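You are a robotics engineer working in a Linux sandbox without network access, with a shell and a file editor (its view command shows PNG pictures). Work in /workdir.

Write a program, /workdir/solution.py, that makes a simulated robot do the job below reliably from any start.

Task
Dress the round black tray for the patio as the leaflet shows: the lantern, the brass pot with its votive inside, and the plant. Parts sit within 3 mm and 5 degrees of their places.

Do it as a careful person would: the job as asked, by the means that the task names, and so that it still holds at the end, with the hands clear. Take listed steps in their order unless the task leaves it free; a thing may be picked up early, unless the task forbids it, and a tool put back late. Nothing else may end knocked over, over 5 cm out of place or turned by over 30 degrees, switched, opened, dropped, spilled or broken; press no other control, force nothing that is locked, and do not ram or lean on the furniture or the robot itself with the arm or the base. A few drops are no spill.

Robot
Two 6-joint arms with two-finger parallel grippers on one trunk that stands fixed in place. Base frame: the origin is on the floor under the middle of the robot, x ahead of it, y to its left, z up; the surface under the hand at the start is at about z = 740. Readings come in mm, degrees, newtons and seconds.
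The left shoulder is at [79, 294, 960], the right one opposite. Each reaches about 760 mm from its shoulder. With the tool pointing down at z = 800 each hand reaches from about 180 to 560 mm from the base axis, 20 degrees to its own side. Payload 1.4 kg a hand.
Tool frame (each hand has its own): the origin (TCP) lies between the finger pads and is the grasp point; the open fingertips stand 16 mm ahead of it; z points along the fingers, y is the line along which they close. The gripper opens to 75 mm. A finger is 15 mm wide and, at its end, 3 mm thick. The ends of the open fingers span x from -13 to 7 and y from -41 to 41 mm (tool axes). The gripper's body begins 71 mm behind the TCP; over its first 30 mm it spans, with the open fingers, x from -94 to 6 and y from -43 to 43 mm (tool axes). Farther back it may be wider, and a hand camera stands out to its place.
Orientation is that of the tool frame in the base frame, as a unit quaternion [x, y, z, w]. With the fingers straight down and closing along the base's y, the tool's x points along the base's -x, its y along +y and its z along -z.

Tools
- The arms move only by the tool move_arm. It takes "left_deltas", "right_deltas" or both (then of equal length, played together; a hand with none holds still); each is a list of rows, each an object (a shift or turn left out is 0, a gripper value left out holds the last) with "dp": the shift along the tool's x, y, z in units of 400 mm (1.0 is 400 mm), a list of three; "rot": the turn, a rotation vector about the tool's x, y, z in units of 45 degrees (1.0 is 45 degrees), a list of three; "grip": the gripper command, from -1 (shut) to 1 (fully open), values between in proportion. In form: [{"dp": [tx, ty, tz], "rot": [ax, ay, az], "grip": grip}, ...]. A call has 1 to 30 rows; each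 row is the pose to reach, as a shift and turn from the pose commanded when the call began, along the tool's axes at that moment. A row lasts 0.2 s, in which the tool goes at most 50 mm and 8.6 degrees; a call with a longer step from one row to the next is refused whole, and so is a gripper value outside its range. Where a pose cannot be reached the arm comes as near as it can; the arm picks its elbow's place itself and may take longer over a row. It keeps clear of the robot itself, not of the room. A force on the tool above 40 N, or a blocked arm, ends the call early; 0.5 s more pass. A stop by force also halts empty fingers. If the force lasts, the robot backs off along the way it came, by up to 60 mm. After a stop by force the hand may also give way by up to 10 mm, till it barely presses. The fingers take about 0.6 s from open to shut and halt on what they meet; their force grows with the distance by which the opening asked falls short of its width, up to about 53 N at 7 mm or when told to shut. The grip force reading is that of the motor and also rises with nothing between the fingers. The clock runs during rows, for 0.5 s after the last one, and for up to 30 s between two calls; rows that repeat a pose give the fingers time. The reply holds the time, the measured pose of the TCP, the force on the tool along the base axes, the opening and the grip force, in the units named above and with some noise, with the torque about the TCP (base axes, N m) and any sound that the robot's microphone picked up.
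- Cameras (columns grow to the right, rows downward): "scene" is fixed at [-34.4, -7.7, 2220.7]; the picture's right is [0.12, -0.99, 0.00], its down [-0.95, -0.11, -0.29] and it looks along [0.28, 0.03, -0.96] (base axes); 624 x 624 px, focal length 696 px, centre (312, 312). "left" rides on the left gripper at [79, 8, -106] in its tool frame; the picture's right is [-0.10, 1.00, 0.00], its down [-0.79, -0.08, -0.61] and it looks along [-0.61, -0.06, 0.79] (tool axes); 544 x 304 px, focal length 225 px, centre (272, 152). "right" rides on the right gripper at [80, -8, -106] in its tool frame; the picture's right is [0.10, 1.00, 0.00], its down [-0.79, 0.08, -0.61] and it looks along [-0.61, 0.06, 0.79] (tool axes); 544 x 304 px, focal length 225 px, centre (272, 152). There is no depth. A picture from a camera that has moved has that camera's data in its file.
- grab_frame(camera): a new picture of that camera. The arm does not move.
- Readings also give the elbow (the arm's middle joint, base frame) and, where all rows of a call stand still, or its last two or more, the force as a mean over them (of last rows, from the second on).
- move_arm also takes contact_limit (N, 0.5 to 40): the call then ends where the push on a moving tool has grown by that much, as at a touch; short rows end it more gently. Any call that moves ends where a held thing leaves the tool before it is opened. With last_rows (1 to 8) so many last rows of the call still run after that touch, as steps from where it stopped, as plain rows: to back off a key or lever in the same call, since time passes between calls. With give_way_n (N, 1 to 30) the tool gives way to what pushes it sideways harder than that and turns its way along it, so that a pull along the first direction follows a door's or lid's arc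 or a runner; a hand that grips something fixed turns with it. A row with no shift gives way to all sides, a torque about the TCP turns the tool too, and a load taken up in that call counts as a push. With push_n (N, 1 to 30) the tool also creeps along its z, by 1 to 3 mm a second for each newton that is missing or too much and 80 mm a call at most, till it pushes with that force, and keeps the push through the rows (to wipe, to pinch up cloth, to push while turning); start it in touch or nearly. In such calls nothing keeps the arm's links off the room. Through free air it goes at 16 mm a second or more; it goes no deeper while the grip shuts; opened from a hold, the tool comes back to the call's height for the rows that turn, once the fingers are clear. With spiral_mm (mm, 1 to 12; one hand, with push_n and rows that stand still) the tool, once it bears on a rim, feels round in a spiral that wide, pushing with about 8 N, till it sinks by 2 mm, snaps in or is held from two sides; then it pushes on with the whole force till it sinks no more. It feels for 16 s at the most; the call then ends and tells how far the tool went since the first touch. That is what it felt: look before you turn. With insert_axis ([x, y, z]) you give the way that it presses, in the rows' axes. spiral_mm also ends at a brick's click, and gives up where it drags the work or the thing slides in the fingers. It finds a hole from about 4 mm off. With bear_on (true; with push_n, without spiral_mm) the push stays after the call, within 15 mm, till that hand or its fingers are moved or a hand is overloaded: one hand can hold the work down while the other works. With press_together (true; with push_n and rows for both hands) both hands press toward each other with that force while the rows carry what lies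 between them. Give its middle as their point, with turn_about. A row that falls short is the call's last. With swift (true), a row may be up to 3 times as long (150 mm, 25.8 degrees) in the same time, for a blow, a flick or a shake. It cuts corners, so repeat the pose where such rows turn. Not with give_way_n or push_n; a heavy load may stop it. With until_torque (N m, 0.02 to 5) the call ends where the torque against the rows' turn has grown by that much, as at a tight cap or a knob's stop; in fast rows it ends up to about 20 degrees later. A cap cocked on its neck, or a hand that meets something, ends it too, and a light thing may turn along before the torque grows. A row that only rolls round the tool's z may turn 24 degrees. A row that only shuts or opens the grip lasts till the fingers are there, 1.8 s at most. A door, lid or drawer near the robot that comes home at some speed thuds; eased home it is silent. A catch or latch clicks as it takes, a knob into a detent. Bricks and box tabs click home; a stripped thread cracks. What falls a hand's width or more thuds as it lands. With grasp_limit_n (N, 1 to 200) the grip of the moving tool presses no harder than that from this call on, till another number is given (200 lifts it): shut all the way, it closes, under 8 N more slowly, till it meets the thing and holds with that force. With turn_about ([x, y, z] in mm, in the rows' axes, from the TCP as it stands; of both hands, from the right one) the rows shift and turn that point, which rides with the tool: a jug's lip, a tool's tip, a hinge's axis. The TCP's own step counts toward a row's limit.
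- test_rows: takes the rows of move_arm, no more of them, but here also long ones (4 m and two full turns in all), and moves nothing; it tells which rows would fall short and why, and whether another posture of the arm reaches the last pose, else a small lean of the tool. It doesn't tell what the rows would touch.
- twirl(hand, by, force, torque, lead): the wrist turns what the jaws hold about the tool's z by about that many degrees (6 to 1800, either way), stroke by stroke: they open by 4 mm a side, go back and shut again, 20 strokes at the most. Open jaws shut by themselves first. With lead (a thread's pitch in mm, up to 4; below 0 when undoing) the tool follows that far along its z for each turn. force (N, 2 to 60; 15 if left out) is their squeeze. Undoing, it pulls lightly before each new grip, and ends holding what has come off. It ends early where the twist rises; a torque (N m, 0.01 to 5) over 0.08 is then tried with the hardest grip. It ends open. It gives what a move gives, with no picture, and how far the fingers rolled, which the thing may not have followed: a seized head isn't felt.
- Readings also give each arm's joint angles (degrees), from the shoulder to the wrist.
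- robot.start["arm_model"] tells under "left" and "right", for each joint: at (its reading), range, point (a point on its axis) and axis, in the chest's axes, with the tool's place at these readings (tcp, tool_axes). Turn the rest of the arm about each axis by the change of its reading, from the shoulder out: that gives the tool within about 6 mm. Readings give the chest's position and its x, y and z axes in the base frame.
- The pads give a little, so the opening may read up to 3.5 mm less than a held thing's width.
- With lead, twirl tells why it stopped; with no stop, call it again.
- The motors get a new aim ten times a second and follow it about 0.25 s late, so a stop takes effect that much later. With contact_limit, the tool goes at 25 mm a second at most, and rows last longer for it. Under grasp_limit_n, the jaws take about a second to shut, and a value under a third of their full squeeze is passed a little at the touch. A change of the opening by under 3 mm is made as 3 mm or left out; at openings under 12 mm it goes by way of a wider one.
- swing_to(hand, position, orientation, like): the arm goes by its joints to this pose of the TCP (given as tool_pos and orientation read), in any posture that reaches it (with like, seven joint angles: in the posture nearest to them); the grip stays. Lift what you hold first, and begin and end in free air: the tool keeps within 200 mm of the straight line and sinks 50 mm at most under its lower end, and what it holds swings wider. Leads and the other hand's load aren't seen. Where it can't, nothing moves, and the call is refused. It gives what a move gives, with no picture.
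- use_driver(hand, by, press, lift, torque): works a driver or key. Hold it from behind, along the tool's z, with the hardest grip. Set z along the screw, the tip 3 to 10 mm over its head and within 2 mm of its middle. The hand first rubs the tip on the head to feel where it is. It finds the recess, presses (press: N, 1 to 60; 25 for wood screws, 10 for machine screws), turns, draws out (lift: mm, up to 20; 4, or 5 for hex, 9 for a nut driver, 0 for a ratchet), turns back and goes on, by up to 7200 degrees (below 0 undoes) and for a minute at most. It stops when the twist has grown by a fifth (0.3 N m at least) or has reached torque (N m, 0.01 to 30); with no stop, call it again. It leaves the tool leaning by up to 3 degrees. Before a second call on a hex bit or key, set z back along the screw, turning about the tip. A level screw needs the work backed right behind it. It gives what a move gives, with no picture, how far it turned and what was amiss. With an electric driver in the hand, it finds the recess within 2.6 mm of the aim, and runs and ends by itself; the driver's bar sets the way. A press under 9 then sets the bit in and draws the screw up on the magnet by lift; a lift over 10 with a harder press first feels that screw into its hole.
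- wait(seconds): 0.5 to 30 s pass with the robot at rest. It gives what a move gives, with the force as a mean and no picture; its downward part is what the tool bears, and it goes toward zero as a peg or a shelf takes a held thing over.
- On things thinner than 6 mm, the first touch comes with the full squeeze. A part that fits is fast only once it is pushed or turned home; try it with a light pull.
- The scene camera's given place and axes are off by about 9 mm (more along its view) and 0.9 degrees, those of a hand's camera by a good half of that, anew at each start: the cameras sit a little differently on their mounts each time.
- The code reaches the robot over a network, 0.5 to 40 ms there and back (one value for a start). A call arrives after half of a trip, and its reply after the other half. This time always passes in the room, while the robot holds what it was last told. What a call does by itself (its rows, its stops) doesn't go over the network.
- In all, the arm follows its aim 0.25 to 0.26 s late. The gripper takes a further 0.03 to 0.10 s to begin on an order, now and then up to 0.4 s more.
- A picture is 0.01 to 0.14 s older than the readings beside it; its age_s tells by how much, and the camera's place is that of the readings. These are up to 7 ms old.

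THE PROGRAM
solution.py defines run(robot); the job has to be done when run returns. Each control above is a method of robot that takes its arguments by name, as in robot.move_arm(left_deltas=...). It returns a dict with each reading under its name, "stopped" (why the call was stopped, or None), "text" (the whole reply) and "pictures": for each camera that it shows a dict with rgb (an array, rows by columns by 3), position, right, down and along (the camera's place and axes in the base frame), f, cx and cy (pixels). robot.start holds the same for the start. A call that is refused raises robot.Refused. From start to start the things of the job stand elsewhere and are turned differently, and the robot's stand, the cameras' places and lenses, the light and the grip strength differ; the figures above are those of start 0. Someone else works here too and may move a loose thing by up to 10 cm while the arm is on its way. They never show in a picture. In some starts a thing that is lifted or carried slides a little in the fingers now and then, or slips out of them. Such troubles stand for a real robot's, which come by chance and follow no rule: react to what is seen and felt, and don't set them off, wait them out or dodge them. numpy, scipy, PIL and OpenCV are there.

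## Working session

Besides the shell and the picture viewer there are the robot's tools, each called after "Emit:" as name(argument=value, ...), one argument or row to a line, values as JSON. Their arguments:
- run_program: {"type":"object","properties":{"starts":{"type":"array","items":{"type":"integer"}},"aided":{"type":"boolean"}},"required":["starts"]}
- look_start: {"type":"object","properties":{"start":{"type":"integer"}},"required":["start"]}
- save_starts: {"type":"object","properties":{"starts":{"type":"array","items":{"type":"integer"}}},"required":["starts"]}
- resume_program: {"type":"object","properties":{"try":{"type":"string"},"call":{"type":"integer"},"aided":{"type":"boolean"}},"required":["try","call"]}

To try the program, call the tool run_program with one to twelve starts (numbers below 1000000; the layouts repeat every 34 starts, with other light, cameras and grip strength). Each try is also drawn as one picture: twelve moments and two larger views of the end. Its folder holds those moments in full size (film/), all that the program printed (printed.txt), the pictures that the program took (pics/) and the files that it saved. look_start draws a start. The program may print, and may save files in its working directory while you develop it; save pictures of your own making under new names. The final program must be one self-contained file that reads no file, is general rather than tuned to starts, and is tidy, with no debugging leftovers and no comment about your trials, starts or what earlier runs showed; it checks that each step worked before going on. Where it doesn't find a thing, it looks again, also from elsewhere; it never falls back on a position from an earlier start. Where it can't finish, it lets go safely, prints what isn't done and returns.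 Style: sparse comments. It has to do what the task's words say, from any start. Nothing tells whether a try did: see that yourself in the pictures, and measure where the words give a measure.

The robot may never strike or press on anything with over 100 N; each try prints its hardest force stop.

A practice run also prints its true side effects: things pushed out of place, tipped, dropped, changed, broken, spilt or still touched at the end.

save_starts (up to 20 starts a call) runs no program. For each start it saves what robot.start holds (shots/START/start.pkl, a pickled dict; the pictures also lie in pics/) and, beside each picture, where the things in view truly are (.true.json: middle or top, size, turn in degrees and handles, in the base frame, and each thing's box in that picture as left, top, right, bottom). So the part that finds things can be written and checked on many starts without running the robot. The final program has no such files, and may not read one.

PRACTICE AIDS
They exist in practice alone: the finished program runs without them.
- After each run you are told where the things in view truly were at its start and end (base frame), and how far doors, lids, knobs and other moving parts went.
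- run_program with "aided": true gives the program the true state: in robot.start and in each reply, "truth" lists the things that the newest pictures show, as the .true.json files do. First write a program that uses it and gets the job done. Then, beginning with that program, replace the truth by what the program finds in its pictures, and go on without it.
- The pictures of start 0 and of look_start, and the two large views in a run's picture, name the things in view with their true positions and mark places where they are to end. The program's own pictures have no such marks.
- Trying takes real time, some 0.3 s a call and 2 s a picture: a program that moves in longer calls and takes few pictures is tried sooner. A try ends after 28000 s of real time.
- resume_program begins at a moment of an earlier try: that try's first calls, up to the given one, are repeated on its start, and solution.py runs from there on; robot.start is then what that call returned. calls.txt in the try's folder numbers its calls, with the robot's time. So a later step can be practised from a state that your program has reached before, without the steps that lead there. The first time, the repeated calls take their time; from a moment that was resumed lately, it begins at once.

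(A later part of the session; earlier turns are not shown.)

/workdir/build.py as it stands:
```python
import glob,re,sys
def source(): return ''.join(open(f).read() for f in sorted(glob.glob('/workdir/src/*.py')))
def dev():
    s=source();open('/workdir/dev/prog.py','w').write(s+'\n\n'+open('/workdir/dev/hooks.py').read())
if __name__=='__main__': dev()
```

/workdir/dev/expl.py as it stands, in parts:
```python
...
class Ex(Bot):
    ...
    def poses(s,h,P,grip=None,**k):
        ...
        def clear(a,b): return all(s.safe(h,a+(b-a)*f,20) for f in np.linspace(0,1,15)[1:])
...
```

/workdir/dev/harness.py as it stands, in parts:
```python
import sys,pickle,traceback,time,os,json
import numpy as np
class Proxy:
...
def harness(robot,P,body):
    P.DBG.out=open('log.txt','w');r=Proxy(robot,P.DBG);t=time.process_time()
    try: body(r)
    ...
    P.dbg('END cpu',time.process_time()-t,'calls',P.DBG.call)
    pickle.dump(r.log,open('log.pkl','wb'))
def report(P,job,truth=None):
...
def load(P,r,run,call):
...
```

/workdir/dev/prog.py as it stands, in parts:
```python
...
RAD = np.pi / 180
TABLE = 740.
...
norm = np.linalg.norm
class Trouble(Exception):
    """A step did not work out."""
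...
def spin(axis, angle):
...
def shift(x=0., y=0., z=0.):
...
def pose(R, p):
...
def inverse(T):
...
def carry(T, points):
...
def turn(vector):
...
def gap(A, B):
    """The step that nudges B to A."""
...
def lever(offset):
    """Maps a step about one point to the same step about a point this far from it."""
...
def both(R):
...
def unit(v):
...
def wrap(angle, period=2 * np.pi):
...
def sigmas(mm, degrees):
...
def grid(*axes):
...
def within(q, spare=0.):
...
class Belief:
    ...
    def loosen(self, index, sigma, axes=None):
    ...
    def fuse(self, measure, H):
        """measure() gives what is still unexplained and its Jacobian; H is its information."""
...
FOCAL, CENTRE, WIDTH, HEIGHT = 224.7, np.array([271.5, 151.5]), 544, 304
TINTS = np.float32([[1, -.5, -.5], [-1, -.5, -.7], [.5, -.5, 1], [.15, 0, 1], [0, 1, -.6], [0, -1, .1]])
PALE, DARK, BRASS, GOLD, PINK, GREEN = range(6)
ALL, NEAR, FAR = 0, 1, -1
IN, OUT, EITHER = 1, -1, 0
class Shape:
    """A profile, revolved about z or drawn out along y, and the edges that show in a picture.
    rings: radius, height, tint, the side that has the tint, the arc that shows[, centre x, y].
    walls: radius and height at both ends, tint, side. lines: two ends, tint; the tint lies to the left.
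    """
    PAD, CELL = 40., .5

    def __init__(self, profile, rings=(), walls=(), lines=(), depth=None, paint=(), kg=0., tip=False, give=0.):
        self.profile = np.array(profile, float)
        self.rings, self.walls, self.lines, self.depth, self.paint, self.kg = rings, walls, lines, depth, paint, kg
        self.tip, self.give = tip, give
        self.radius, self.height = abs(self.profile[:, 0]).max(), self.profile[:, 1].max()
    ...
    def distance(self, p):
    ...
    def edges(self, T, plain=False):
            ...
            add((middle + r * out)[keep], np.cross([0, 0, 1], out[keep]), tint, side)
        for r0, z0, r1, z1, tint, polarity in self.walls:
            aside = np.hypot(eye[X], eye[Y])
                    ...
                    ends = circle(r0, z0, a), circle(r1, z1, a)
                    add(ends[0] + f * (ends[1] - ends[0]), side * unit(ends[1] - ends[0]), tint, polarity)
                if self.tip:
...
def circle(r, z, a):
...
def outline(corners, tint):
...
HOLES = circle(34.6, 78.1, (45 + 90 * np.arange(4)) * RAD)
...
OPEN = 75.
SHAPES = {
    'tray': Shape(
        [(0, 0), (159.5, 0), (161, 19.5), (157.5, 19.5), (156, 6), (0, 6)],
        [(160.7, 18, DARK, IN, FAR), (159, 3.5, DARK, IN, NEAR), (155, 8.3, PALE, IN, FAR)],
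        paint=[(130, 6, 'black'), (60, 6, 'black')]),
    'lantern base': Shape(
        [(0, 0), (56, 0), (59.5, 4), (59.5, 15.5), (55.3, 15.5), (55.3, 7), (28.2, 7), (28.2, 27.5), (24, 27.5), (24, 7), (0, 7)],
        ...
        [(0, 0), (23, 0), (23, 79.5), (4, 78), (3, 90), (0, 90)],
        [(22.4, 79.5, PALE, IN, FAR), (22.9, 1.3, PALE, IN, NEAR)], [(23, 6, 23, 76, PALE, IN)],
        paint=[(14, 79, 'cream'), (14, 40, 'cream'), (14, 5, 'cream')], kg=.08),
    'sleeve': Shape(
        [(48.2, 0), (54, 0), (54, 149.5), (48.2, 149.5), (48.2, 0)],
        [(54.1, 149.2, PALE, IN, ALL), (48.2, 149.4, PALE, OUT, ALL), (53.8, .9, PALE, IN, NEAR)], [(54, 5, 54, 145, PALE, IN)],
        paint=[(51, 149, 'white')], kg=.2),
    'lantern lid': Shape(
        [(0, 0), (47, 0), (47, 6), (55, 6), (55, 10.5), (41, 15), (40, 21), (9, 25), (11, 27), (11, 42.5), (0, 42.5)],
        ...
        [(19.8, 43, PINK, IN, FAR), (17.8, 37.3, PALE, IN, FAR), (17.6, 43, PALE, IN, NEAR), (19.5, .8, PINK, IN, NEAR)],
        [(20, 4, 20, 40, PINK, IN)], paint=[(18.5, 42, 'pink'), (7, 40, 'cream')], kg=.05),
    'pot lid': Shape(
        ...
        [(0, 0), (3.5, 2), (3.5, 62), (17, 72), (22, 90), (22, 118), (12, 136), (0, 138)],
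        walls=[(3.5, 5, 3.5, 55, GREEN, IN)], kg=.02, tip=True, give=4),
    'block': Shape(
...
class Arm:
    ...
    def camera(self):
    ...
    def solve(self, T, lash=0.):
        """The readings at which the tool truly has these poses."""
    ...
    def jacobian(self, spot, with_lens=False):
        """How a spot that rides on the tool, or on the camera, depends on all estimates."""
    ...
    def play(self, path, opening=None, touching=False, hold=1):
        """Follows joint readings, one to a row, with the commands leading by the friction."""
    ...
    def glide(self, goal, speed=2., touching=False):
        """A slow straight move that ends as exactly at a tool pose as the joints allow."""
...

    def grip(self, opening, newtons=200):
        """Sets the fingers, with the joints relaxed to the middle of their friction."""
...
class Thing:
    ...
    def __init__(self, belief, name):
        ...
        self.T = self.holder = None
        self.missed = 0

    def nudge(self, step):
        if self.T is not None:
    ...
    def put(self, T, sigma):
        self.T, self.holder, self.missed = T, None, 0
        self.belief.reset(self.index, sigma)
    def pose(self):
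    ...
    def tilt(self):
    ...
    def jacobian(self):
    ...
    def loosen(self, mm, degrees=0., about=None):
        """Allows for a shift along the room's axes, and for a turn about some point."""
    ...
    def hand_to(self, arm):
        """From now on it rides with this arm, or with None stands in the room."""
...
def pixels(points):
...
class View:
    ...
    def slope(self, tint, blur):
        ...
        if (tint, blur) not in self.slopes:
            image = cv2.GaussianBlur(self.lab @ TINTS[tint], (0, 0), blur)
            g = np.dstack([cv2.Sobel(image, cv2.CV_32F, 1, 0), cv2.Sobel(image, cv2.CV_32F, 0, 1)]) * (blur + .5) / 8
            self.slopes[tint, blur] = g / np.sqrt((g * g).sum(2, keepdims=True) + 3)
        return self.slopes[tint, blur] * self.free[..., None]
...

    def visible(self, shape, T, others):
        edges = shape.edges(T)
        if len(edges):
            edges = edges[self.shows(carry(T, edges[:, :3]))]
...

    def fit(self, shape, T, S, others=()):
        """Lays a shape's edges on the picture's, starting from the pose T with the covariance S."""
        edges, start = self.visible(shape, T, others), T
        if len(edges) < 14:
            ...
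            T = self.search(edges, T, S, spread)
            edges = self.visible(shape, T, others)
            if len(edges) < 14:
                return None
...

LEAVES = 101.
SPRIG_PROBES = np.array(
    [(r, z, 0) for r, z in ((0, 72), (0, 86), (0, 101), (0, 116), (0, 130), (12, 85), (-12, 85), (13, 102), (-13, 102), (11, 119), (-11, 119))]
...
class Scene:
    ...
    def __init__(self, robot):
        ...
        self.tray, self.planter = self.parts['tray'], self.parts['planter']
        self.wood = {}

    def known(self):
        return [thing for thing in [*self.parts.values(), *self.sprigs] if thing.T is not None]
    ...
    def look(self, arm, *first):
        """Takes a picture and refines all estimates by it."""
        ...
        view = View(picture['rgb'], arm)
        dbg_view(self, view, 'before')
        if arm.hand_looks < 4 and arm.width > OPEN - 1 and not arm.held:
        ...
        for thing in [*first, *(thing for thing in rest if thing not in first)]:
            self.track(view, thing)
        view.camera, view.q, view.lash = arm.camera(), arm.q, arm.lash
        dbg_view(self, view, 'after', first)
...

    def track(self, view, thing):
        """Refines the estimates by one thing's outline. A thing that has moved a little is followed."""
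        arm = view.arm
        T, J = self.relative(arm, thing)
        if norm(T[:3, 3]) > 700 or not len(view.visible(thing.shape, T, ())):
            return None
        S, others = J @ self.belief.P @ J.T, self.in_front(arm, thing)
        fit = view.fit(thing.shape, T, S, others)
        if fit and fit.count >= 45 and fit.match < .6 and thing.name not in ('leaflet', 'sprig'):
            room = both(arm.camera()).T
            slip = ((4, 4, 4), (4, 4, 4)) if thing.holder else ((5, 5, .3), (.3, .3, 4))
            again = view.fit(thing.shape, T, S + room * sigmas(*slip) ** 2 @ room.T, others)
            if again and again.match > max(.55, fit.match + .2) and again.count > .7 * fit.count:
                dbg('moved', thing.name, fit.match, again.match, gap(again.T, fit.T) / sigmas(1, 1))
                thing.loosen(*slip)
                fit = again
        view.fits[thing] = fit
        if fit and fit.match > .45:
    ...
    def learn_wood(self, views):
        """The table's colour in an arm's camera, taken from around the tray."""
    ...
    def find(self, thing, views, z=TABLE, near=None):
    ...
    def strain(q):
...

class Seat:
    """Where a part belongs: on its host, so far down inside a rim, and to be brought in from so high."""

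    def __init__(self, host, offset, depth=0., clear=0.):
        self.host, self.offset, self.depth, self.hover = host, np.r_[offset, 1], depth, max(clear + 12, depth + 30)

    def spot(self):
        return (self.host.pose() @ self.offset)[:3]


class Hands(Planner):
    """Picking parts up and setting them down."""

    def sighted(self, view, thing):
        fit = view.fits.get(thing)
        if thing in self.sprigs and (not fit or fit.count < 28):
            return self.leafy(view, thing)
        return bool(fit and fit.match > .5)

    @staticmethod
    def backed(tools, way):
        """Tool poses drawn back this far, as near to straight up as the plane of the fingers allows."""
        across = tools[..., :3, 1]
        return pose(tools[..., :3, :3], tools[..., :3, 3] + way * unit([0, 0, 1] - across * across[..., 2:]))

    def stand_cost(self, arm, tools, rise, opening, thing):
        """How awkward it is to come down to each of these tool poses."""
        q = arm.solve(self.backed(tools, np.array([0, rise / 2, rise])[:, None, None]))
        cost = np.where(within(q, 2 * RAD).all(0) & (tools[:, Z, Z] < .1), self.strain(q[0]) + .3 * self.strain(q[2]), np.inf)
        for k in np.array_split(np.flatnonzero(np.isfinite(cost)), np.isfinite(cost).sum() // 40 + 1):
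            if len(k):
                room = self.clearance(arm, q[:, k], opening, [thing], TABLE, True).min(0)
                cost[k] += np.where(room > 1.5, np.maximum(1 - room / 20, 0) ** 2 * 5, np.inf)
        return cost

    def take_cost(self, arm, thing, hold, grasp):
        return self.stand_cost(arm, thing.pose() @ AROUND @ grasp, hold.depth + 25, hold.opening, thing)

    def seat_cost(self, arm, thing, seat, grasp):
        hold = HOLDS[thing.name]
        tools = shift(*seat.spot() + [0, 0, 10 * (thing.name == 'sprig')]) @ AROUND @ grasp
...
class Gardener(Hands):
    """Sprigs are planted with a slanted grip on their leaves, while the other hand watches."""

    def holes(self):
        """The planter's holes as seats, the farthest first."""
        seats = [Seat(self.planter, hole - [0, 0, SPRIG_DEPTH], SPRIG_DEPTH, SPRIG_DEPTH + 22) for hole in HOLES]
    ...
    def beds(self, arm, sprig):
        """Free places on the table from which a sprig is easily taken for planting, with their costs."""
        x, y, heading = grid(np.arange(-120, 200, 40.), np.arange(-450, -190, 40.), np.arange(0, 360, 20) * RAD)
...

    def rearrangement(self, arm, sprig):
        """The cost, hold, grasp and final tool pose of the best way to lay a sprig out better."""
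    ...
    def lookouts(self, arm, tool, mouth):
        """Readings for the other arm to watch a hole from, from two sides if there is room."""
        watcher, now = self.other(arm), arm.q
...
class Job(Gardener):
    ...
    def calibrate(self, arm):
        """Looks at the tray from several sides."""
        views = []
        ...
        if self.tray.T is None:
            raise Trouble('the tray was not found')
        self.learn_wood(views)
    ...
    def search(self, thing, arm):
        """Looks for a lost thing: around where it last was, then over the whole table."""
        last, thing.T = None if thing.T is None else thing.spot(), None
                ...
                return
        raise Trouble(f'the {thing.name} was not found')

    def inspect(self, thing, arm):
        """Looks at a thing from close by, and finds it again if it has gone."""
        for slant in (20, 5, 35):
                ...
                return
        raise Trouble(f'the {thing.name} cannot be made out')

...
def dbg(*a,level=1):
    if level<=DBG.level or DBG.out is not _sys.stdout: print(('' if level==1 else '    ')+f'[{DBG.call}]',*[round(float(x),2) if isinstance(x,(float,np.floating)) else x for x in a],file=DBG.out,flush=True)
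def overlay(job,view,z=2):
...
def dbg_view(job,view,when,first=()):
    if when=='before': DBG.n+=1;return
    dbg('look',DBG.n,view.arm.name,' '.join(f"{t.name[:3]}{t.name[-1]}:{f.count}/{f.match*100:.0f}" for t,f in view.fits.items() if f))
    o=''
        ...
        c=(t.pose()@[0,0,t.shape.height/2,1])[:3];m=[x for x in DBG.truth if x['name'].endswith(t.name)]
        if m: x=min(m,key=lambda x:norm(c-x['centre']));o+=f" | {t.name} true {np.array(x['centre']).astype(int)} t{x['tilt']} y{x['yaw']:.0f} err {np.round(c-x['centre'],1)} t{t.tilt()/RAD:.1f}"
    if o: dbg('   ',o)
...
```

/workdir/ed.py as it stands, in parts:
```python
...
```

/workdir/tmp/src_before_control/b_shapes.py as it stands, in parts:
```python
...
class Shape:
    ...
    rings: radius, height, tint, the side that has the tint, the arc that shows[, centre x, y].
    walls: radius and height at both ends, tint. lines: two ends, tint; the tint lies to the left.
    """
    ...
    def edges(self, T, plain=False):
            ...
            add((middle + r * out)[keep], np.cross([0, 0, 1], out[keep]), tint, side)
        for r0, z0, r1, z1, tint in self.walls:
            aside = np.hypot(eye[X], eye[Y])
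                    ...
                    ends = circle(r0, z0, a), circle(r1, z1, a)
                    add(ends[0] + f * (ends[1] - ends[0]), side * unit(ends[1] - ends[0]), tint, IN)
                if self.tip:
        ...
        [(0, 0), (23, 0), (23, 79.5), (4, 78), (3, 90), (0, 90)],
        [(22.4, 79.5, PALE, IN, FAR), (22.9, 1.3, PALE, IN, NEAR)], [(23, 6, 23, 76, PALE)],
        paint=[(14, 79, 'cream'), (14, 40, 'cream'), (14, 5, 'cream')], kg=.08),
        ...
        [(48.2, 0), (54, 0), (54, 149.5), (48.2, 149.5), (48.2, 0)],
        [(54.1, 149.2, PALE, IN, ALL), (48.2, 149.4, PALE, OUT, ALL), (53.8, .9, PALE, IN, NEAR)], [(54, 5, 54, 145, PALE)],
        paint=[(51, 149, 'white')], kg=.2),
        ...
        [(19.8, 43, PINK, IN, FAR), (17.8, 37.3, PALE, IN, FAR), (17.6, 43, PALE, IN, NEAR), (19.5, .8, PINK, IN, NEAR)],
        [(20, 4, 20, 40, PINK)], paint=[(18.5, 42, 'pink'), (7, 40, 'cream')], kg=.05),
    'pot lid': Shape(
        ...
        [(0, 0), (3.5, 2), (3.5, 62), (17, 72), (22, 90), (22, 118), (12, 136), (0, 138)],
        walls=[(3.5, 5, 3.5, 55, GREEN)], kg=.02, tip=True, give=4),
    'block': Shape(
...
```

```bash
cd /workdir; python - <<'EOF'
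from ed import sub
# ---- shaded things
sub('b',"walls: radius and height at both ends, tint, side. lines","walls: radius and height at both ends, tint. lines")
sub('b',"for r0, z0, r1, z1, tint, polarity in self.walls:","for r0, z0, r1, z1, tint in self.walls:")
sub('b',"side * unit(ends[1] - ends[0]), tint, polarity)","side * unit(ends[1] - ends[0]), tint, IN)")
sub('b',"[(23, 6, 23, 76, PALE, IN)]","[(23, 6, 23, 76, PALE)]")
sub('b',"[(54, 5, 54, 145, PALE, IN)]","[(54, 5, 54, 145, PALE)]")
sub('b',"[(20, 4, 20, 40, PINK, IN)]","[(20, 4, 20, 40, PINK)]")
sub('b',"walls=[(3.5, 5, 3.5, 55, GREEN, IN)]","walls=[(3.5, 5, 3.5, 55, GREEN)]")
sub('b',"PALE, DARK, BRASS, GOLD, PINK, GREEN = range(6)","PALE, DARK, BRASS, GOLD, PINK, GREEN, ANY = range(7)")
sub('b',"[0, 1, -.6], [0, -1, .1]])","[0, 1, -.6], [0, -1, .1], [0, 0, 0]])")
sub('b',"kg=0., tip=False, give=0.):","kg=0., tip=False, give=0., fades=None):")
sub('b',"self.tip, self.give = tip, give","self.tip, self.give, self.fades = tip, give, fades")
sub('b',"the tint lies to the left.\n","the tint lies to the left.\n    fades: a tint that is lost in the hand's shadow. give: how far it may be brushed.\n")
sub('b',"(14, 5, 'cream')], kg=.08)","(14, 5, 'cream')], kg=.08, fades=PALE)")
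sub('b',"(7, 40, 'cream')], kg=.05)","(7, 40, 'cream')], kg=.05, fades=PINK)")
sub('d',"""            image = cv2.GaussianBlur(self.lab @ TINTS[tint], (0, 0), blur)
            g = np.dstack([cv2.Sobel(image, cv2.CV_32F, 1, 0), cv2.Sobel(image, cv2.CV_32F, 0, 1)]) * (blur + .5) / 8
""","""            image = cv2.GaussianBlur(self.lab if tint == ANY else self.lab @ TINTS[tint], (0, 0), blur)
            g = np.stack([cv2.Sobel(image, cv2.CV_32F, 1, 0), cv2.Sobel(image, cv2.CV_32F, 0, 1)], -1) * (blur + .5) / 8
            if tint == ANY:
                g = np.take_along_axis(g, (g * g).sum(3).argmax(2)[..., None, None], 2)[:, :, 0]
""")
sub('d',"""    def visible(self, shape, T, others):
        edges = shape.edges(T)
""","""    def visible(self, shape, T, others=(), shaded=False):
        edges = shape.edges(T)
        edges[shaded & (edges[:, 6] == shape.fades), 6:] = ANY, EITHER
""")
sub('d',"def fit(self, shape, T, S, others=()):","def fit(self, shape, T, S, others=(), shaded=False):")
sub('d',"edges, start = self.visible(shape, T, others), T","edges, start = self.visible(shape, T, others, shaded), T")
sub('d',"            edges = self.visible(shape, T, others)\n","            edges = self.visible(shape, T, others, shaded)\n")
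sub('d',"""        self.missed = 0

    def nudge""","""        self.missed, self.shaded = 0, False

    def nudge""")
sub('d',"self.T, self.holder, self.missed = T, None, 0","self.T, self.holder, self.missed, self.shaded = T, None, 0, False")
sub('e',"""    def track(self, view, thing):
        \"\"\"Refines the estimates by one thing's outline. A thing that has moved a little is followed.\"\"\"
""","""    def track(self, view, thing, follow=False):
        \"\"\"Refines the estimates by one thing's outline. follow: also if it has moved a little.\"\"\"
""")
sub('e',"not len(view.visible(thing.shape, T, ()))","not len(view.visible(thing.shape, T))")
sub('e',"""        fit = view.fit(thing.shape, T, S, others)
        if fit and fit.count >= 45 and fit.match < .6 and thing.name not in ('leaflet', 'sprig'):
            room = both(arm.camera()).T
            slip = ((4, 4, 4), (4, 4, 4)) if thing.holder else ((5, 5, .3), (.3, .3, 4))
            again = view.fit(thing.shape, T, S + room * sigmas(*slip) ** 2 @ room.T, others)
            if again and again.match > max(.55, fit.match + .2) and again.count > .7 * fit.count:
                dbg('moved', thing.name, fit.match, again.match, gap(again.T, fit.T) / sigmas(1, 1))
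                thing.loosen(*slip)
                fit = again
""","""        fit, moved = view.fit(thing.shape, T, S, others, thing.shaded), None
        pivot = thing.holder.tool()[:3, 3] if thing.holder else thing.spot()
        axes = both(arm.camera()).T @ lever(thing.spot() - pivot)
        for slip in (SLIDES if thing.holder else SHOVES) if follow and fit and fit.count >= 24 else ():
            if fit.match < (.3 if thing is self.tray else .62):
                again = view.fit(thing.shape, T, S + axes * sigmas(*slip) ** 2 @ axes.T, others, thing.shaded)
                if again and again.match > max(.6, fit.match + .2) and again.count > .7 * fit.count:
                    dbg('moved', thing.name, fit.match, again.match, gap(again.T, fit.T) / sigmas(1, 1))
                    fit, moved = again, slip
        if moved:
            thing.loosen(*moved, pivot)
""")
sub('e',"            self.track(view, thing)\n        view.camera, view.q","            self.track(view, thing, thing in first or thing.missed > 0)\n        view.camera, view.q")
sub('e',"LEAVES = 101.\n","SLIDES = (3, 3), (8, 9)\nSHOVES = ((5, 5, .3), (.3, .3, 4)), ((12, 12, 1), (1, 1, 10))\nLEAVES = 101.\n")
sub('e',"        dbg_view(self, view, 'before')","        dbg_view(self, view, 'before', first)")
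sub('e',"        self.wood = {}\n","        self.wood = {}\n        self.random = np.random.default_rng(0)\n")

s=open('src/g_hands.py').read()
head=s[:s.index('class Seat:')]
open('src/g_hands.py','w').write(head+'''class Seat:
    """Where a part belongs: on its host, so far down inside a rim, and to be brought in from so high."""

    def __init__(self, host, offset, depth=0., clear=0., leeway=1.):
        self.host, self.offset, self.depth, self.hover = host, np.array(offset), depth, max(clear + 12, depth + 30)
        self.leeway = leeway + bool(depth)

    def spot(self):
        return self.host.spot() + (self.host.pose()[:3, :3] @ self.offset if self.host.name == 'planter' else self.offset)

    def miss(self, thing):
        """How far a thing is beside and above its seat."""
        off = thing.spot() - self.spot()
        dbg('over', thing.name, off, thing.tilt() / RAD)
        return norm(off[:2]), off[Z]


class Hands(Planner):
    """Picking parts up and setting them down."""

    def __init__(self, robot):
        super().__init__(robot)
        self.setbacks = 0

    def sighted(self, view, thing, least=.5):
        fit = view.fits.get(thing)
        if thing in self.sprigs and (not fit or fit.count < 28):
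            return self.leafy(view, thing)
        return bool(fit and fit.match > least)

    @staticmethod
    def backed(tools, way):
        """Tool poses drawn back this far, as near to straight up as the plane of the fingers allows."""
        across = tools[..., :3, 1]
        return pose(tools[..., :3, :3], tools[..., :3, 3] + way * unit([0, 0, 1] - across * across[..., 2:]))

    def stand_cost(self, arm, tools, rise, opening, thing):
        """How awkward it is to come down to each of these tool poses. After setbacks, chance has a say."""
        q = arm.solve(self.backed(tools, np.array([0, rise / 2, rise])[:, None, None]))
        cost = np.where(within(q, 2 * RAD).all(0) & (tools[:, Z, Z] < .1), self.strain(q[0]) + .3 * self.strain(q[2]), np.inf)
        for k in np.array_split(np.flatnonzero(np.isfinite(cost)), np.isfinite(cost).sum() // 40 + 1):
            if len(k):
                room = self.clearance(arm, q[:, k], opening, [thing], TABLE, True).min(0)
                cost[k] += np.where(room > 1.5, np.maximum(1 - room / 20, 0) ** 2 * 5, np.inf)
        return cost + self.random.uniform(0, .7 * min(self.setbacks, 3), len(cost))

    def take_cost(self, arm, thing, hold, grasp):
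        return self.stand_cost(arm, thing.pose() @ AROUND @ grasp, hold.depth + 25, hold.opening, thing)

    def seat_cost(self, arm, thing, seat, grasp):
        hold = HOLDS[thing.name]
        tools = shift(*seat.spot() + [0, 0, 10 * (thing.name == 'sprig')]) @ AROUND @ grasp
        return tools, self.stand_cost(arm, tools, max(seat.hover, hold.depth + 12), hold.width + 10, thing)

    def choose(self, thing, seat, arms):
        """The cost, arm and grasp of the best way to take a thing that also suits its seat, if it has one."""
        hold, options = HOLDS[thing.name], [(np.inf, None, None)]
        for arm, (grasp, dislike) in itertools.product(arms, hold.grasps):
            cost = self.take_cost(arm, thing, hold, grasp) + dislike
            if seat and np.isfinite(cost).any():
                leaving = self.seat_cost(arm, thing, seat, grasp)[1]
                cost += 1.5 * (np.tile(leaving.reshape(4, -1).min(0), 4) if thing is self.planter else leaving.min())
            options.append((cost.min(), arm, AROUND[cost.argmin()] @ grasp))
        cost, arm, grasp = min(options, key=lambda option: option[0])
        dbg('choose', thing.name, arm and arm.name, cost, 'pitch', arm and np.arccos(-grasp[2, 2]) / RAD)
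        return cost, arm, grasp

    def take(self, arm, thing, hold, grasp):
        """Grips a thing and lifts it, making sure at each stage that it is still there."""
        start = thing.pose()

        def confirm(least):
            if not self.sighted(self.look(arm, thing), thing, least) or norm(thing.spot() - start[:3, 3]) > 20:
                thing.missed += 1
                raise Trouble(f'the {thing.name} is not where it was')

        self.park(self.other(arm))
        self.go(arm, arm.solve(self.backed(start @ grasp, hold.depth + 25)), hold.opening)
        arm.hold = hold
        for way in (hold.depth + 4, 0):
            confirm(.45)
            arm.glide(self.backed(thing.pose() @ grasp, way), 3.)
        thing.shaded = True
        confirm(.35)
        dbg('at grasp', gap(arm.tool(), thing.pose() @ grasp) / sigmas(1, 1))
        if norm(gap(arm.tool(), thing.pose() @ grasp)[:3]) > 7:
            raise Trouble(f'the fingers are not around the {thing.name}')
        arm.grip(0, hold.newtons)
        dbg('gripped', thing.name, arm.width)
        thing.loosen((2, 2, .7), (1.5, 1.5, 3), arm.tool()[:3, 3])
        self.look(arm, thing)
        if not arm.grips():
            raise Trouble(f'the {thing.name} is not in the fingers')
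        thing.hand_to(arm)
        arm.glide(shift(z=45 if thing.name == 'sprig' else 24) @ arm.tool(), 3., touching=True)
        self.check_load(arm, .6, 2)
        dbg('lifted', thing.name, arm.width, gap(thing.T, inverse(grasp)) / sigmas(1, 1))

    def check_load(self, arm, mm, degrees, *others, eye=None):
        """Looks how the held thing lies in the fingers now."""
        thing = arm.held
        thing.loosen(mm, degrees, arm.tool()[:3, 3])
        self.look(eye or arm, *others, thing)
        if not arm.grips() or thing.missed > 1:
            raise Trouble(f'the {thing.name} has slipped')
        for other in others:
            if other.missed:
                raise Trouble(f'the {other.name} is not where it was')

    def aim(self, arm, tool, spot):
        """The tool pose near this one in which the held thing stands upright on a spot."""
        now = tool @ arm.held.T
        R = turn(np.cross(now[:3, 2], [0, 0, 1])) @ now[:3, :3]
        if arm.held is self.planter:
            R = turn([0, 0, -wrap(np.arctan2(R[1, 0], R[0, 0]), np.pi / 2)]) @ R
        return pose(R, spot) @ inverse(arm.held.T)

    def approach(self, arm, seat):
        """The best tool pose for setting the held thing down."""
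        tools, cost = self.seat_cost(arm, arm.held, seat, inverse(arm.held.T))
        cost += .1 * np.nan_to_num(abs(arm.solve(tools) - arm.q)[:, 5])
        if arm.held is self.planter and seat.leeway < 5:
            cost[np.arange(len(cost)) % 9 > 0] = np.inf
        if not np.isfinite(cost).any():
            raise Trouble(f'the {arm.held.name} cannot be brought to its place')
        return tools[cost.argmin()]

    def lower(self, arm, seat):
        """Brings the held part down on its seat, again and again until it sits right."""
        thing, tool = arm.held, self.approach(arm, seat)

        def move(height):
            arm.glide(self.aim(arm, tool, seat.spot() + [0, 0, height]), 1.2, touching=min(height, thing.spot()[Z] - seat.spot()[Z]) < seat.depth + 1)
            self.check_load(arm, .2, .5, seat.host)
            return seat.miss(thing)

        self.go(arm, arm.solve(shift(z=seat.hover) @ tool))
        self.check_load(arm, .3, .7, seat.host)
        move(seat.depth + 14)
        for attempt in range(7):
            for more in (0, .3, .6, .9) if seat.depth else (2, 4):
                if move(seat.depth + 4)[0] < 1 + more:
                    break
            beside, above = move(-1)
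            if above > 1.5 and beside < seat.leeway:
                beside, above = move(-2.5)
            if beside < seat.leeway + .12 * attempt and above < 3 and thing.tilt() < 3 * RAD:
                return
        raise Trouble(f'the {thing.name} does not go into its place')

    def let_go(self, arm):
        """Opens the fingers and draws them clear."""
        thing, hold = arm.held, arm.hold
        if thing:
            thing.hand_to(None)
        arm.grip(min(hold.width + 13, OPEN) if thing else hold.opening)
        if thing:
            thing.loosen(1.5, 1.5)
        arm.hold = None
        arm.glide(self.backed(arm.tool(), hold.depth + 12), 4.)
        return thing and self.look(arm, thing)

    def set_aside(self, arm, avoid=None):
        """Stands the held part on a free stretch of the table."""
        x, y = grid(np.arange(-60, 260, 40.), arm.side * np.arange(230, 480, 40.))
        spots = self.tray.spot() + np.c_[x, y, 0 * x]
        room = np.min([shape.distance(carry(inverse(T), spots + [0, 0, 10])) for shape, T in self.solids([arm.held])], 0) - arm.held.shape.radius
        worth = np.minimum(room, 70) - .05 * norm(spots - arm.held.spot(), axis=1)
        if avoid:
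            worth += .3 * np.minimum(norm(spots - avoid.spot(), axis=1), 300)
        for k in np.argsort(-worth):
            seat = Seat(self.tray, spots[k] - self.tray.spot(), leeway=10)
            if room[k] > 12 and self.seat_cost(arm, arm.held, seat, inverse(arm.held.T))[1].min() < 6:
                tool = self.approach(arm, seat)
                self.go(arm, arm.solve(self.aim(arm, tool, spots[k] + [0, 0, 25])))
                self.check_load(arm, .5, 1)
                arm.glide(self.aim(arm, tool, spots[k] - [0, 0, 1.5]), 1.5, touching=True)
                return self.let_go(arm)
        raise Trouble(f'there is no free place for the {arm.held.name}')
''')
sub('c',"""    def grip(self, opening""","""    def grips(self):
        return self.hold.least < self.width < self.hold.width + 9

    def grip(self, opening""")
EOF
cat > src/h_sprigs.py <<'EOF'


# ---------------------------------------------------------------- sprigs

SPRIG_DEPTH = 34.


class Gardener(Hands):
    """Sprigs are planted with a slanted grip on their leaves, while the other hand watches."""

    def holes(self):
        """The planter's holes as seats, the farthest first."""
        seats = [Seat(self.planter, hole - [0, 0, SPRIG_DEPTH], SPRIG_DEPTH, SPRIG_DEPTH + 22) for hole in HOLES]
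        return sorted(seats, key=lambda seat: -seat.spot() @ [2, 1, 0])

    def beds(self, arm, sprig):
        """Free places on the table from which a sprig is easily taken for planting, with their costs."""
        x, y, heading = grid(np.arange(-120, 200, 40.), np.arange(-450, -190, 40.), np.arange(0, 360, 20) * RAD)
        beds = shift(*(self.tray.spot() + np.c_[x, y, 22.5 + 0 * x]).T) @ spin(Z, heading) @ spin(Y, np.pi / 2) @ shift(z=-LEAVES)
        skin = carry(beds, sprig.shape.skin)
        room = np.min([shape.distance(carry(inverse(T), skin)).min(1) for shape, T in self.solids([sprig])], 0)
        beds, room = beds[room > 15], room[room > 15]
        cost = self.stand_cost(self.right, beds @ HOLDS['sprig'].grasps[1][0], 60, OPEN, sprig) + 3 * np.maximum(1 - room / 50, 0)
        best = np.argsort(cost)[:min(120, np.isfinite(cost).sum())]
        return beds[best], cost[best]

    def laying(self, arm, sprig, hold, grasp, beds):
        """The cost and tool pose of the best way to lay a sprig down with this grasp."""
        tools = np.vstack([beds[0] @ grasp, beds[0] @ spin(Z, np.pi) @ grasp])
        cost = self.stand_cost(arm, tools, hold.depth + 20, hold.width + 14, sprig) + np.tile(beds[1], 2)
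        return (cost.min(), tools[cost.argmin()]) if len(cost) else (np.inf, None)

    def rearrangement(self, arm, sprig):
        """The cost, hold and grasp of the best way to lay a sprig out better."""
        beds, options = self.beds(arm, sprig), [(np.inf, None, None)]
        for hold in (BY_LEAVES, BY_STEM):
            for grasp, dislike in hold.grasps:
                taking = self.take_cost(arm, sprig, hold, grasp)
                if np.isfinite(taking).any():
                    cost = taking.min() + self.laying(arm, sprig, hold, grasp, beds)[0] + dislike
                    options.append((cost, hold, AROUND[taking.argmin()] @ grasp))
        return min(options, key=lambda option: option[0])

    def lay_down(self, arm):
        """Lays the held sprig on a free stretch of the table."""
        sprig, grasp = arm.held, inverse(arm.held.T)
        grasp = spin(Z, -np.arctan2(-grasp[X, Y], grasp[Y, Y])) @ grasp
        cost, tool = self.laying(arm, sprig, arm.hold, grasp, self.beds(arm, sprig))
        if not np.isfinite(cost):
            raise Trouble('there is no free place for the sprig')
        self.go(arm, arm.solve(shift(z=25) @ tool))
        self.check_load(arm, 1, 2)
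        lowest = carry(tool @ sprig.T, sprig.shape.skin)[:, Z].min()
        arm.glide(shift(z=TABLE - lowest) @ tool, 2., touching=True)
        self.let_go(arm)
        sprig.loosen((8, 8, 1), (1, 1, 3))

    def lookouts(self, arm, tool, mouth):
        """Readings for the other arm to watch a hole from, from two sides if there is room."""
        watcher, now = self.other(arm), arm.q
        probes = mouth + np.array([[0, 0, 2], [0, 0, 14], [0, 0, 30]])
        arm.q = arm.solve(self.aim(arm, tool, mouth + [0, 0, 3]))
        posts = [list(itertools.islice(self.viewpoints(watcher, probes, 175, 48, bearing * RAD, row=70), 4)) for bearing in (60, 200, 135)]
        arm.q = now
        return [some for some in posts if some]

    def plant(self, arm, seat):
        """Sets the held sprig into a hole. It is let go only once it has gone well in."""
        sprig, watcher, tool = arm.held, self.other(arm), self.approach(arm, seat)

        def move(height, aside=0.):
            touching = min(height, sprig.spot()[Z] - seat.spot()[Z] - SPRIG_DEPTH) < 1
            arm.glide(self.aim(arm, tool, seat.spot() + aside + [0, 0, SPRIG_DEPTH + height]), 1.2, touching)
            self.check_load(arm, .15, .7 + touching, self.planter, eye=watcher)
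            beside, above = seat.miss(sprig)
            return beside, above - SPRIG_DEPTH

        def enters(depth):
            beside, above = move(-depth)
            return beside < 2.5 and above < 4 - depth

        aside = 7 * unit((seat.spot() - self.planter.spot()) * [1, 1, 0])
        posts = self.lookouts(arm, tool, seat.spot() + [0, 0, SPRIG_DEPTH])
        self.go(arm, arm.solve(self.aim(arm, tool, seat.spot() + aside + [0, 0, SPRIG_DEPTH + 32])))
        self.check_load(arm, 1, 3, self.planter)
        for some in posts or [[]]:
            self.go_to_any(watcher, some)
            self.check_load(arm, 0, 0, self.planter, eye=watcher)
            seat.miss(sprig)  # dbg
        move(12, aside)
        for attempt in range(6):
            if attempt:
                move(5)
                self.go_to_any(watcher, posts[attempt % len(posts)])
                self.check_load(arm, .6, 2, self.planter, eye=watcher)
            move(6)
            for more in (0, .2, .4, .6):
                if move(3 - more)[0] < 1 + more:
                    break
            if enters(9) and enters(21):
                break
        else:
            raise Trouble('the sprig does not go into its hole')
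        sprig.hand_to(None)
        arm.grip(50)
        arm.hold = None
        sprig.put(shift(*seat.spot()), sigmas((1, 1, 3), 3))
        arm.glide(arm.tool() @ shift(z=-45), 4.)
        view = self.look(watcher, self.planter, sprig)
        self.park(watcher)
        return view
EOF
cat > src/i_job.py <<'EOF'


# ---------------------------------------------------------------- the job

FLOOR = 5.
SWEEP = (660, 110, 30), (630, 380, 25), (440, 440, 5), (430, 240, 5), (270, 360, 0)
SEARCH_ORDER = 'leaflet', 'planter', 'sleeve', 'pot', 'lantern base', 'lantern lid', 'pot lid', 'candle', 'votive', 'block'


class Job(Gardener):
    """The leaflet's steps, each checked and tried again if it went wrong."""

    def __init__(self, robot):
        super().__init__(robot)
        tray, pot, base, sleeve = (self.parts[name] for name in ('tray', 'pot', 'lantern base', 'sleeve'))
        self.seats = {'planter': Seat(tray, (8.2, -84.9, FLOOR)), 'pot': Seat(tray, (-76.5, 35.8, FLOOR)),
                      'lantern base': Seat(tray, (69.9, 48.1, FLOOR)),
                      'votive': Seat(pot, (0, 0, 5), 7.5, 57), 'candle': Seat(base, (0, 0, 7), 20.5),
                      'sleeve': Seat(base, (0, 0, 7), 8.5, 90),
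                      'pot lid': Seat(pot, (0, 0, 54.7), 7), 'lantern lid': Seat(sleeve, (0, 0, 142.7), 7)}
        self.placed = {}

    def survey(self, arm, spots, distance=400):
        views = []
        for x, y, slant in spots:
            self.view_from(arm, np.array([x, y, TABLE]), distance, slant, row=75, lowest=990, through=self.known())
            views.append(self.look(arm))
        return views

    def sweep(self, arm, jitter=0.):
        """Pictures of an arm's side of the table."""
        self.park(self.other(arm))
        spots = np.array(SWEEP) * [1, arm.side, 1] + [0, 40, 0]
        return self.survey(arm, spots + self.random.normal(size=spots.shape) * [jitter, jitter, 0], 400 - jitter)

    def calibrate(self, arm):
        """Looks at the tray from several sides."""
        self.park(self.other(arm))
        views = []
        for slant, twist in (20, 0), (10, 55), (28, -50), (5, -20), (35, 20), (15, 80):
            spot = np.array([400, 45 + 40 * arm.side, TABLE]) if self.tray.T is None else self.tray.spot()
            self.view_from(arm, spot, 370, slant, twist=twist * arm.side * RAD, row=95, lowest=975, through=self.known())
            views.append(self.look(arm, *[self.tray] * (self.tray.T is not None)))
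            if self.tray.T is None:
                self.find(self.tray, views[-1:])
            if sum(self.sighted(view, self.tray) for view in views) == 3:
                self.learn_wood(views)
                return views
        self.tray.T = None
        raise Trouble('the tray was not found')

    def explore(self):
        views = []
        for arm in self.arms:
            views += self.calibrate(arm)[:1] + self.sweep(arm)
        for more in (True, True, False):
            for name in SEARCH_ORDER:
                if self.parts[name].T is None:
                    self.find(self.parts[name], views)
            self.find_sprigs([view for view in views if view.arm is self.right], [sprig for sprig in self.sprigs if sprig.T is None])
            if len(self.known()) == len(self.parts) + len(self.sprigs) or not more:
                return
            views = self.sweep(self.right, 40) + self.sweep(self.left, 40)

    def nearest_arm(self, spot):
        return min(self.arms, key=lambda arm: norm((arm.shoulder - spot) * [0, 1, 0] + [0, 30, 0]))

    def rise(self, arm):
        """Lifts a hand straight up, above all that may stand where it is not expected."""
        height = TABLE + 200 - arm.tool()[Z, 3]
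        if height > 0:
            self.go(arm, self.raised(arm, arm.q, height))

    def search(self, thing):
        """Looks for a lost thing: around where it last was, then over the whole table."""
        last, thing.T = None if thing.T is None else thing.pose() @ [0, 0, thing.shape.height / 2, 1], None

        def spotted(views, near=None):
            if thing in self.sprigs:
                self.find_sprigs(views, [thing])
                return thing.T is not None
            return self.find(thing, views, near=near) or self.find(thing, views, TABLE + FLOOR, self.tray.spot())

        for arm in self.arms:
            self.rise(arm)
        if last is not None:
            arm, views = self.nearest_arm(last[:3]), []
            self.park(self.other(arm))
            for dx, dy in (0, 0), (70, 70), (-70, -70), (70, -70), (-70, 70):
                views += self.survey(arm, [(last[X] + dx, last[Y] + dy, 5)], 330)
                if len(views) > 1 and spotted(views, last):
                    return
        views = []
        for arm in self.arms:
            views += self.sweep(arm, 30) + self.survey(arm, [(*self.tray.spot()[:2], 10)])
        if not spotted(views):
            raise Trouble(f'the {thing.name} was not found')

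    def inspect(self, thing, distance=210):
        """Looks at a thing from close by, and finds it again if it has gone."""
        wanted = 1 + (thing in self.sprigs)
        for slant in 15, 32, 5, 40, 22:
            if thing.T is None or thing.missed > 1:
                self.search(thing)
            spot = (thing.pose() @ [0, 0, 60 if thing in self.sprigs else thing.shape.height, 1])[:3]
            arm = self.nearest_arm(spot)
            self.park(self.other(arm))
            self.view_from(arm, spot, distance, slant, through=[thing])
            missed = thing.missed
            if self.sighted(self.look(arm, thing), thing):
                thing.missed, wanted = 0, wanted - 1
            else:
                thing.missed = max(thing.missed, missed + 1)
            if not wanted:
                return
        raise Trouble(f'the {thing.name} cannot be made out')

    def make_room(self, thing, seat):
        """Moves a neighbour that is in the way, or else the thing itself, to a free place."""
        loose = [other for other in self.known() if other.name in self.seats and other not in self.placed]
        for other in sorted(loose, key=lambda other: norm(other.spot() - thing.spot()) or np.inf):
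            if other is not thing:
                T, other.T = other.T, None
                helps, other.T = self.choose(thing, seat, self.arms)[1], T
            if (other is thing or helps) and self.choose(other, None, self.arms)[1]:
                self.inspect(other)
                _, arm, grasp = self.choose(other, None, self.arms)
                if arm:
                    self.take(arm, other, HOLDS[other.name], grasp)
                    return self.set_aside(arm, thing)
        raise Trouble(f'the {thing.name} is out of reach')

    def sits(self, thing, seat):
        """Whether a part that has been let go is in its place."""
        if abs(seat.miss(thing)[1]) > 3.5 or thing.tilt() > 3.5 * RAD:
            return False
        self.rest(thing, seat.host, seat.spot, 1. if seat.depth else 100.)
        twist = wrap(np.arctan2(thing.T[Y, X], thing.T[X, X]), np.pi / 2) if thing is self.planter else 0
        return seat.miss(thing)[0] < seat.leeway + .8 + .15 * self.setbacks and abs(twist) < 2.5 * RAD

    def fit_part(self, name):
        thing, seat = self.parts[name], self.seats[name]
        if seat.host.missed:
            self.inspect(seat.host, 210 + seat.host.shape.radius)
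        self.inspect(thing)
        if not self.choose(thing, seat, self.arms)[1]:
            self.make_room(thing, seat)
            self.inspect(thing)
        _, arm, grasp = self.choose(thing, seat, self.arms)
        if not arm:
            raise Trouble(f'the {name} is out of reach')
        self.take(arm, thing, HOLDS[name], grasp)
        self.lower(arm, seat)
        view = self.let_go(arm)
        if not seat.depth or not self.sighted(view, thing):
            self.view_from(arm, thing.spot() + [0, 0, thing.shape.height], 300 - 90 * bool(seat.depth), 0, row=85, through=[thing, seat.host])
            view = self.look(arm, seat.host, thing)
        if not (self.sighted(view, thing, .4) and self.sits(thing, seat)):
            raise Trouble(f'the {name} is not in its place')
        self.placed[thing] = seat
        dbg('placed', name)

    def fit_sprig(self, seat):
        arm, loose = self.right, [sprig for sprig in self.sprigs if sprig not in self.placed]
        for sprig in loose:
            if sprig.T is not None and sprig.missed:
                self.inspect(sprig)
        if all(sprig.T is None for sprig in loose):
            self.search(loose[0])
        loose = [sprig for sprig in loose if sprig.T is not None]
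        cost, sprig = min(((self.choose(sprig, seat, [arm])[0], sprig) for sprig in loose), key=lambda option: option[0])
        if cost > 7 + self.setbacks:
            better, other = min(((self.rearrangement(arm, sprig)[0], sprig) for sprig in loose), key=lambda option: option[0])
            if np.isfinite(better):
                sprig = other
                self.inspect(sprig)
                _, hold, grasp = self.rearrangement(arm, sprig)
                dbg('rearrange', better, hold is BY_STEM)
                if hold:
                    self.take(arm, sprig, hold, grasp)
                    self.lay_down(arm)
        self.inspect(sprig)
        grasp = self.choose(sprig, seat, [arm])[2]
        if grasp is None:
            raise Trouble('no sprig is within reach')
        self.take(arm, sprig, HOLDS['sprig'], grasp)
        if not self.leafy(self.plant(arm, seat), sprig):
            self.inspect(sprig)
        if seat.miss(sprig)[0] > 4 or sprig.tilt() > 10 * RAD:
            raise Trouble('a sprig is not in its hole')
        sprig.put(shift(*seat.spot()), sigmas(1, 2))
        self.placed[sprig] = seat
        dbg('placed sprig')

    def free_hands(self):
        """Puts down what the hands hold and draws them back."""
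        for arm, gently in itertools.product(self.arms, (True, True, False)):
            try:
                if arm.held and arm.grips() and gently:
                    self.lay_down(arm) if arm.held in self.sprigs else self.set_aside(arm)
                elif arm.hold:
                    if arm.held:
                        arm.held.missed = 1
                    self.let_go(arm)
            except Trouble as trouble:
                dbg('TROUBLE in recovery', trouble)

    def persist(self, step, *arguments):
        """Tries a step until it has worked."""
        for self.setbacks in range(8):
            try:
                return step(*arguments)
            except Trouble as trouble:
                dbg('TROUBLE', trouble)
                last = trouble
                self.free_hands()
        raise last

    def dress(self):
        self.persist(self.explore)
        for name in self.seats:
            self.persist(self.fit_part, name)
        for seat in self.holes():
            self.persist(self.fit_sprig, seat)

    def finish(self):
        for arm in self.arms:
            try:
                self.park(arm)
            except Trouble as trouble:
                print(f'Not parked: {trouble}.')
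        missing = [name for name in self.seats if self.parts[name] not in self.placed] + ['sprig' for sprig in self.sprigs if sprig not in self.placed]
        print(f'Not in place: {", ".join(missing)}.' if missing else 'The tray is dressed.')


def run(robot):
    job = Job(robot)
    try:
        job.dress()
    except Trouble as trouble:
        print(f'Stopped: {trouble}.')
    job.finish()
EOF
python - <<'EOF'
from ed import sub
sub('e',"    def see_hand(self, view):","""    def rest(self, thing, host, spot, play):
        \"\"\"Takes into account that a thing stands flat on a spot of its host, within some play.\"\"\"
        def measure():
            left = np.r_[spot() - thing.spot(), np.cross(thing.pose()[:3, 2], [0, 0, 1])]
            return left, thing.jacobian() - lever(thing.spot() - host.spot()) @ host.jacobian() * [[1], [1], [1], [0], [0], [0]]

        self.belief.fuse(measure, np.diag(sigmas((play, play, .6), (.3, .3, 1e3)) ** -2))

    def see_hand(self, view):""")
sub('e',"sigmas((doubt, doubt, .15), (.1, .1, 5)))","sigmas((doubt, doubt, .15), (.1, .1, 5 * (thing is not self.tray))))")
EOF
cat > dev/hooks.py <<'EOF'
# dev hooks: logging + overlays
import pickle as _pk, os as _os, sys as _sys, time as _time
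np.set_printoptions(precision=2,suppress=True,linewidth=220)
class DBG: out=_sys.stdout; level=1; n=0; draw=True; dir='.'; call=0; truth=[]; snaps={}; snap=False
_NAMES={id(s):n for n,s in SHAPES.items()}
def _shape(n): return SHAPES[n]
Shape.__reduce__=lambda s:(_shape,(_NAMES[id(s)],))
_HOLDS=[*HOLDS.values(),BY_LEAVES,BY_STEM]
def _hold(k): return _HOLDS[k]
Hold.__reduce__=lambda s:(_hold,(_HOLDS.index(s),))
def dbg(*a,level=1):
    if level<=DBG.level or DBG.out is not _sys.stdout: print(('' if level==1 else '    ')+f'[{DBG.call}]',*[round(float(x),2) if isinstance(x,(float,np.floating)) else x for x in a],file=DBG.out,flush=True)
def overlay(job,view,z=2):
    im=cv2.resize(view.rgb,None,fx=z,fy=z,interpolation=cv2.INTER_CUBIC);cam=view.camera
    for t in job.known():
        f=view.fits.get(t);T=inverse(cam)@t.pose()
        if f is None: continue
        col=(0,255,0) if f.match>.45 else (255,0,0)
        for p,d in zip(pixels(carry(T,f.edges[:,:3])),f.d): cv2.circle(im,tuple(((p+.5)*z*8-4).astype(int)),5,col if abs(d)<.9 else (255,0,255),-1,cv2.LINE_AA,3)
    return im
def dbg_view(job,view,when,first=()):
    if when=='before':
        DBG.n+=1
        if DBG.snap:
            r=job.robot;job.robot=None;DBG.snaps[DBG.call]=_pk.dumps((job,view.arm,first));job.robot=r
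        return
    dbg('look',DBG.n,view.arm.name,' '.join(f"{t.name[:3]}{t.name[-1]}:{f.count}/{f.match*100:.0f}" for t,f in view.fits.items() if f))
    o=''
    for t in first:
        if t.T is None: continue
        c=(t.pose()@[0,0,t.shape.height/2,1])[:3];m=[x for x in DBG.truth if x['name'].endswith(t.name)]
        if m: x=min(m,key=lambda x:norm(c-x['centre']));o+=f" | {t.name} true {np.array(x['centre']).astype(int)} t{x['tilt']} y{x['yaw']:.0f} err {np.round(c-x['centre'],1)} t{t.tilt()/RAD:.1f}"
    if o: dbg('   ',o)
    if DBG.draw: cv2.imwrite(f'{DBG.dir}/v{DBG.call:03d}.jpg',overlay(job,view)[...,::-1],[1,85])
EOF
python - <<'EOF'
s=open('/workdir/dev/harness.py').read()
s=s.replace("""    P.DBG.out=open('log.txt','w');r=Proxy""","""    P.DBG.out=open('log.txt','w');P.DBG.snap=True;P.DBG.snaps={};P.DBG.call=P.DBG.n=0;r=Proxy""")
s=s.replace("""    pickle.dump(r.log,open('log.pkl','wb'))""","""    for n,k,x in r.log:
        for p in x.get('pictures',{}).values(): p.pop('rgb',None)
    pickle.dump(r.log,open('log.pkl','wb'));pickle.dump(P.DBG.snaps,open('snaps.pkl','wb'))""")
open('/workdir/dev/harness.py','w').write(s)
EOF
cat > dev/full.py <<'EOF'
import sys; sys.path.insert(0,'/workdir/dev')
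import prog as P, harness as H
def run(robot):
    H.harness(robot,P,P.run)
EOF
cp dev/full.py solution.py; python build.py; python -m pyflakes dev/prog.py 2>/dev/null | head; ls runs/017_start0/pics | head -4; head -5 runs/017_start0/calls.txt
```

```text
271_left.json
271_left.png
274_right.json
274_right.png
1 5.6 s move_arm
2 8.0 s move_arm
3 8.0 s grab_frame
4 14.1 s move_arm
5 14.1 s grab_frame
```

```bash
cd /workdir; ls runs/017_start0/pics | wc -l; python - <<'EOF'
s=open('/workdir/dev/harness.py').read()
s=s.replace("""p.pop('rgb',None)""","""p['png']=cv2.imencode('.png',p.pop('rgb'))[1] if 'rgb' in p else p.get('png')""").replace("import numpy as np","import numpy as np,cv2")
s+='''
def rgb_of(log,call,name):
    return cv2.imdecode(log[call][2]['pictures'][name]['png'],cv2.IMREAD_COLOR)
class Past:
    """the job as it was when a call's picture had just been taken"""
    def __init__(s,run):
        import glob
        d=glob.glob(f'/workdir/runs/{run}*')[0];s.log=pickle.load(open(d+'/log.pkl','rb'));s.snaps=pickle.load(open(d+'/snaps.pkl','rb'));s.dir=d
    def at(s,call):
        job,arm,first=pickle.loads(s.snaps[call]);pic=dict(s.log[call][2]['pictures'][arm.name]);pic['rgb']=rgb_of(s.log,call,arm.name)
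        class R:
            def grab_frame(_,camera): return {'pictures':{camera:pic}}
        job.robot=R();return job,arm,first
'''
open('/workdir/dev/harness.py','w').write(s)
EOF
```

```text
152
```

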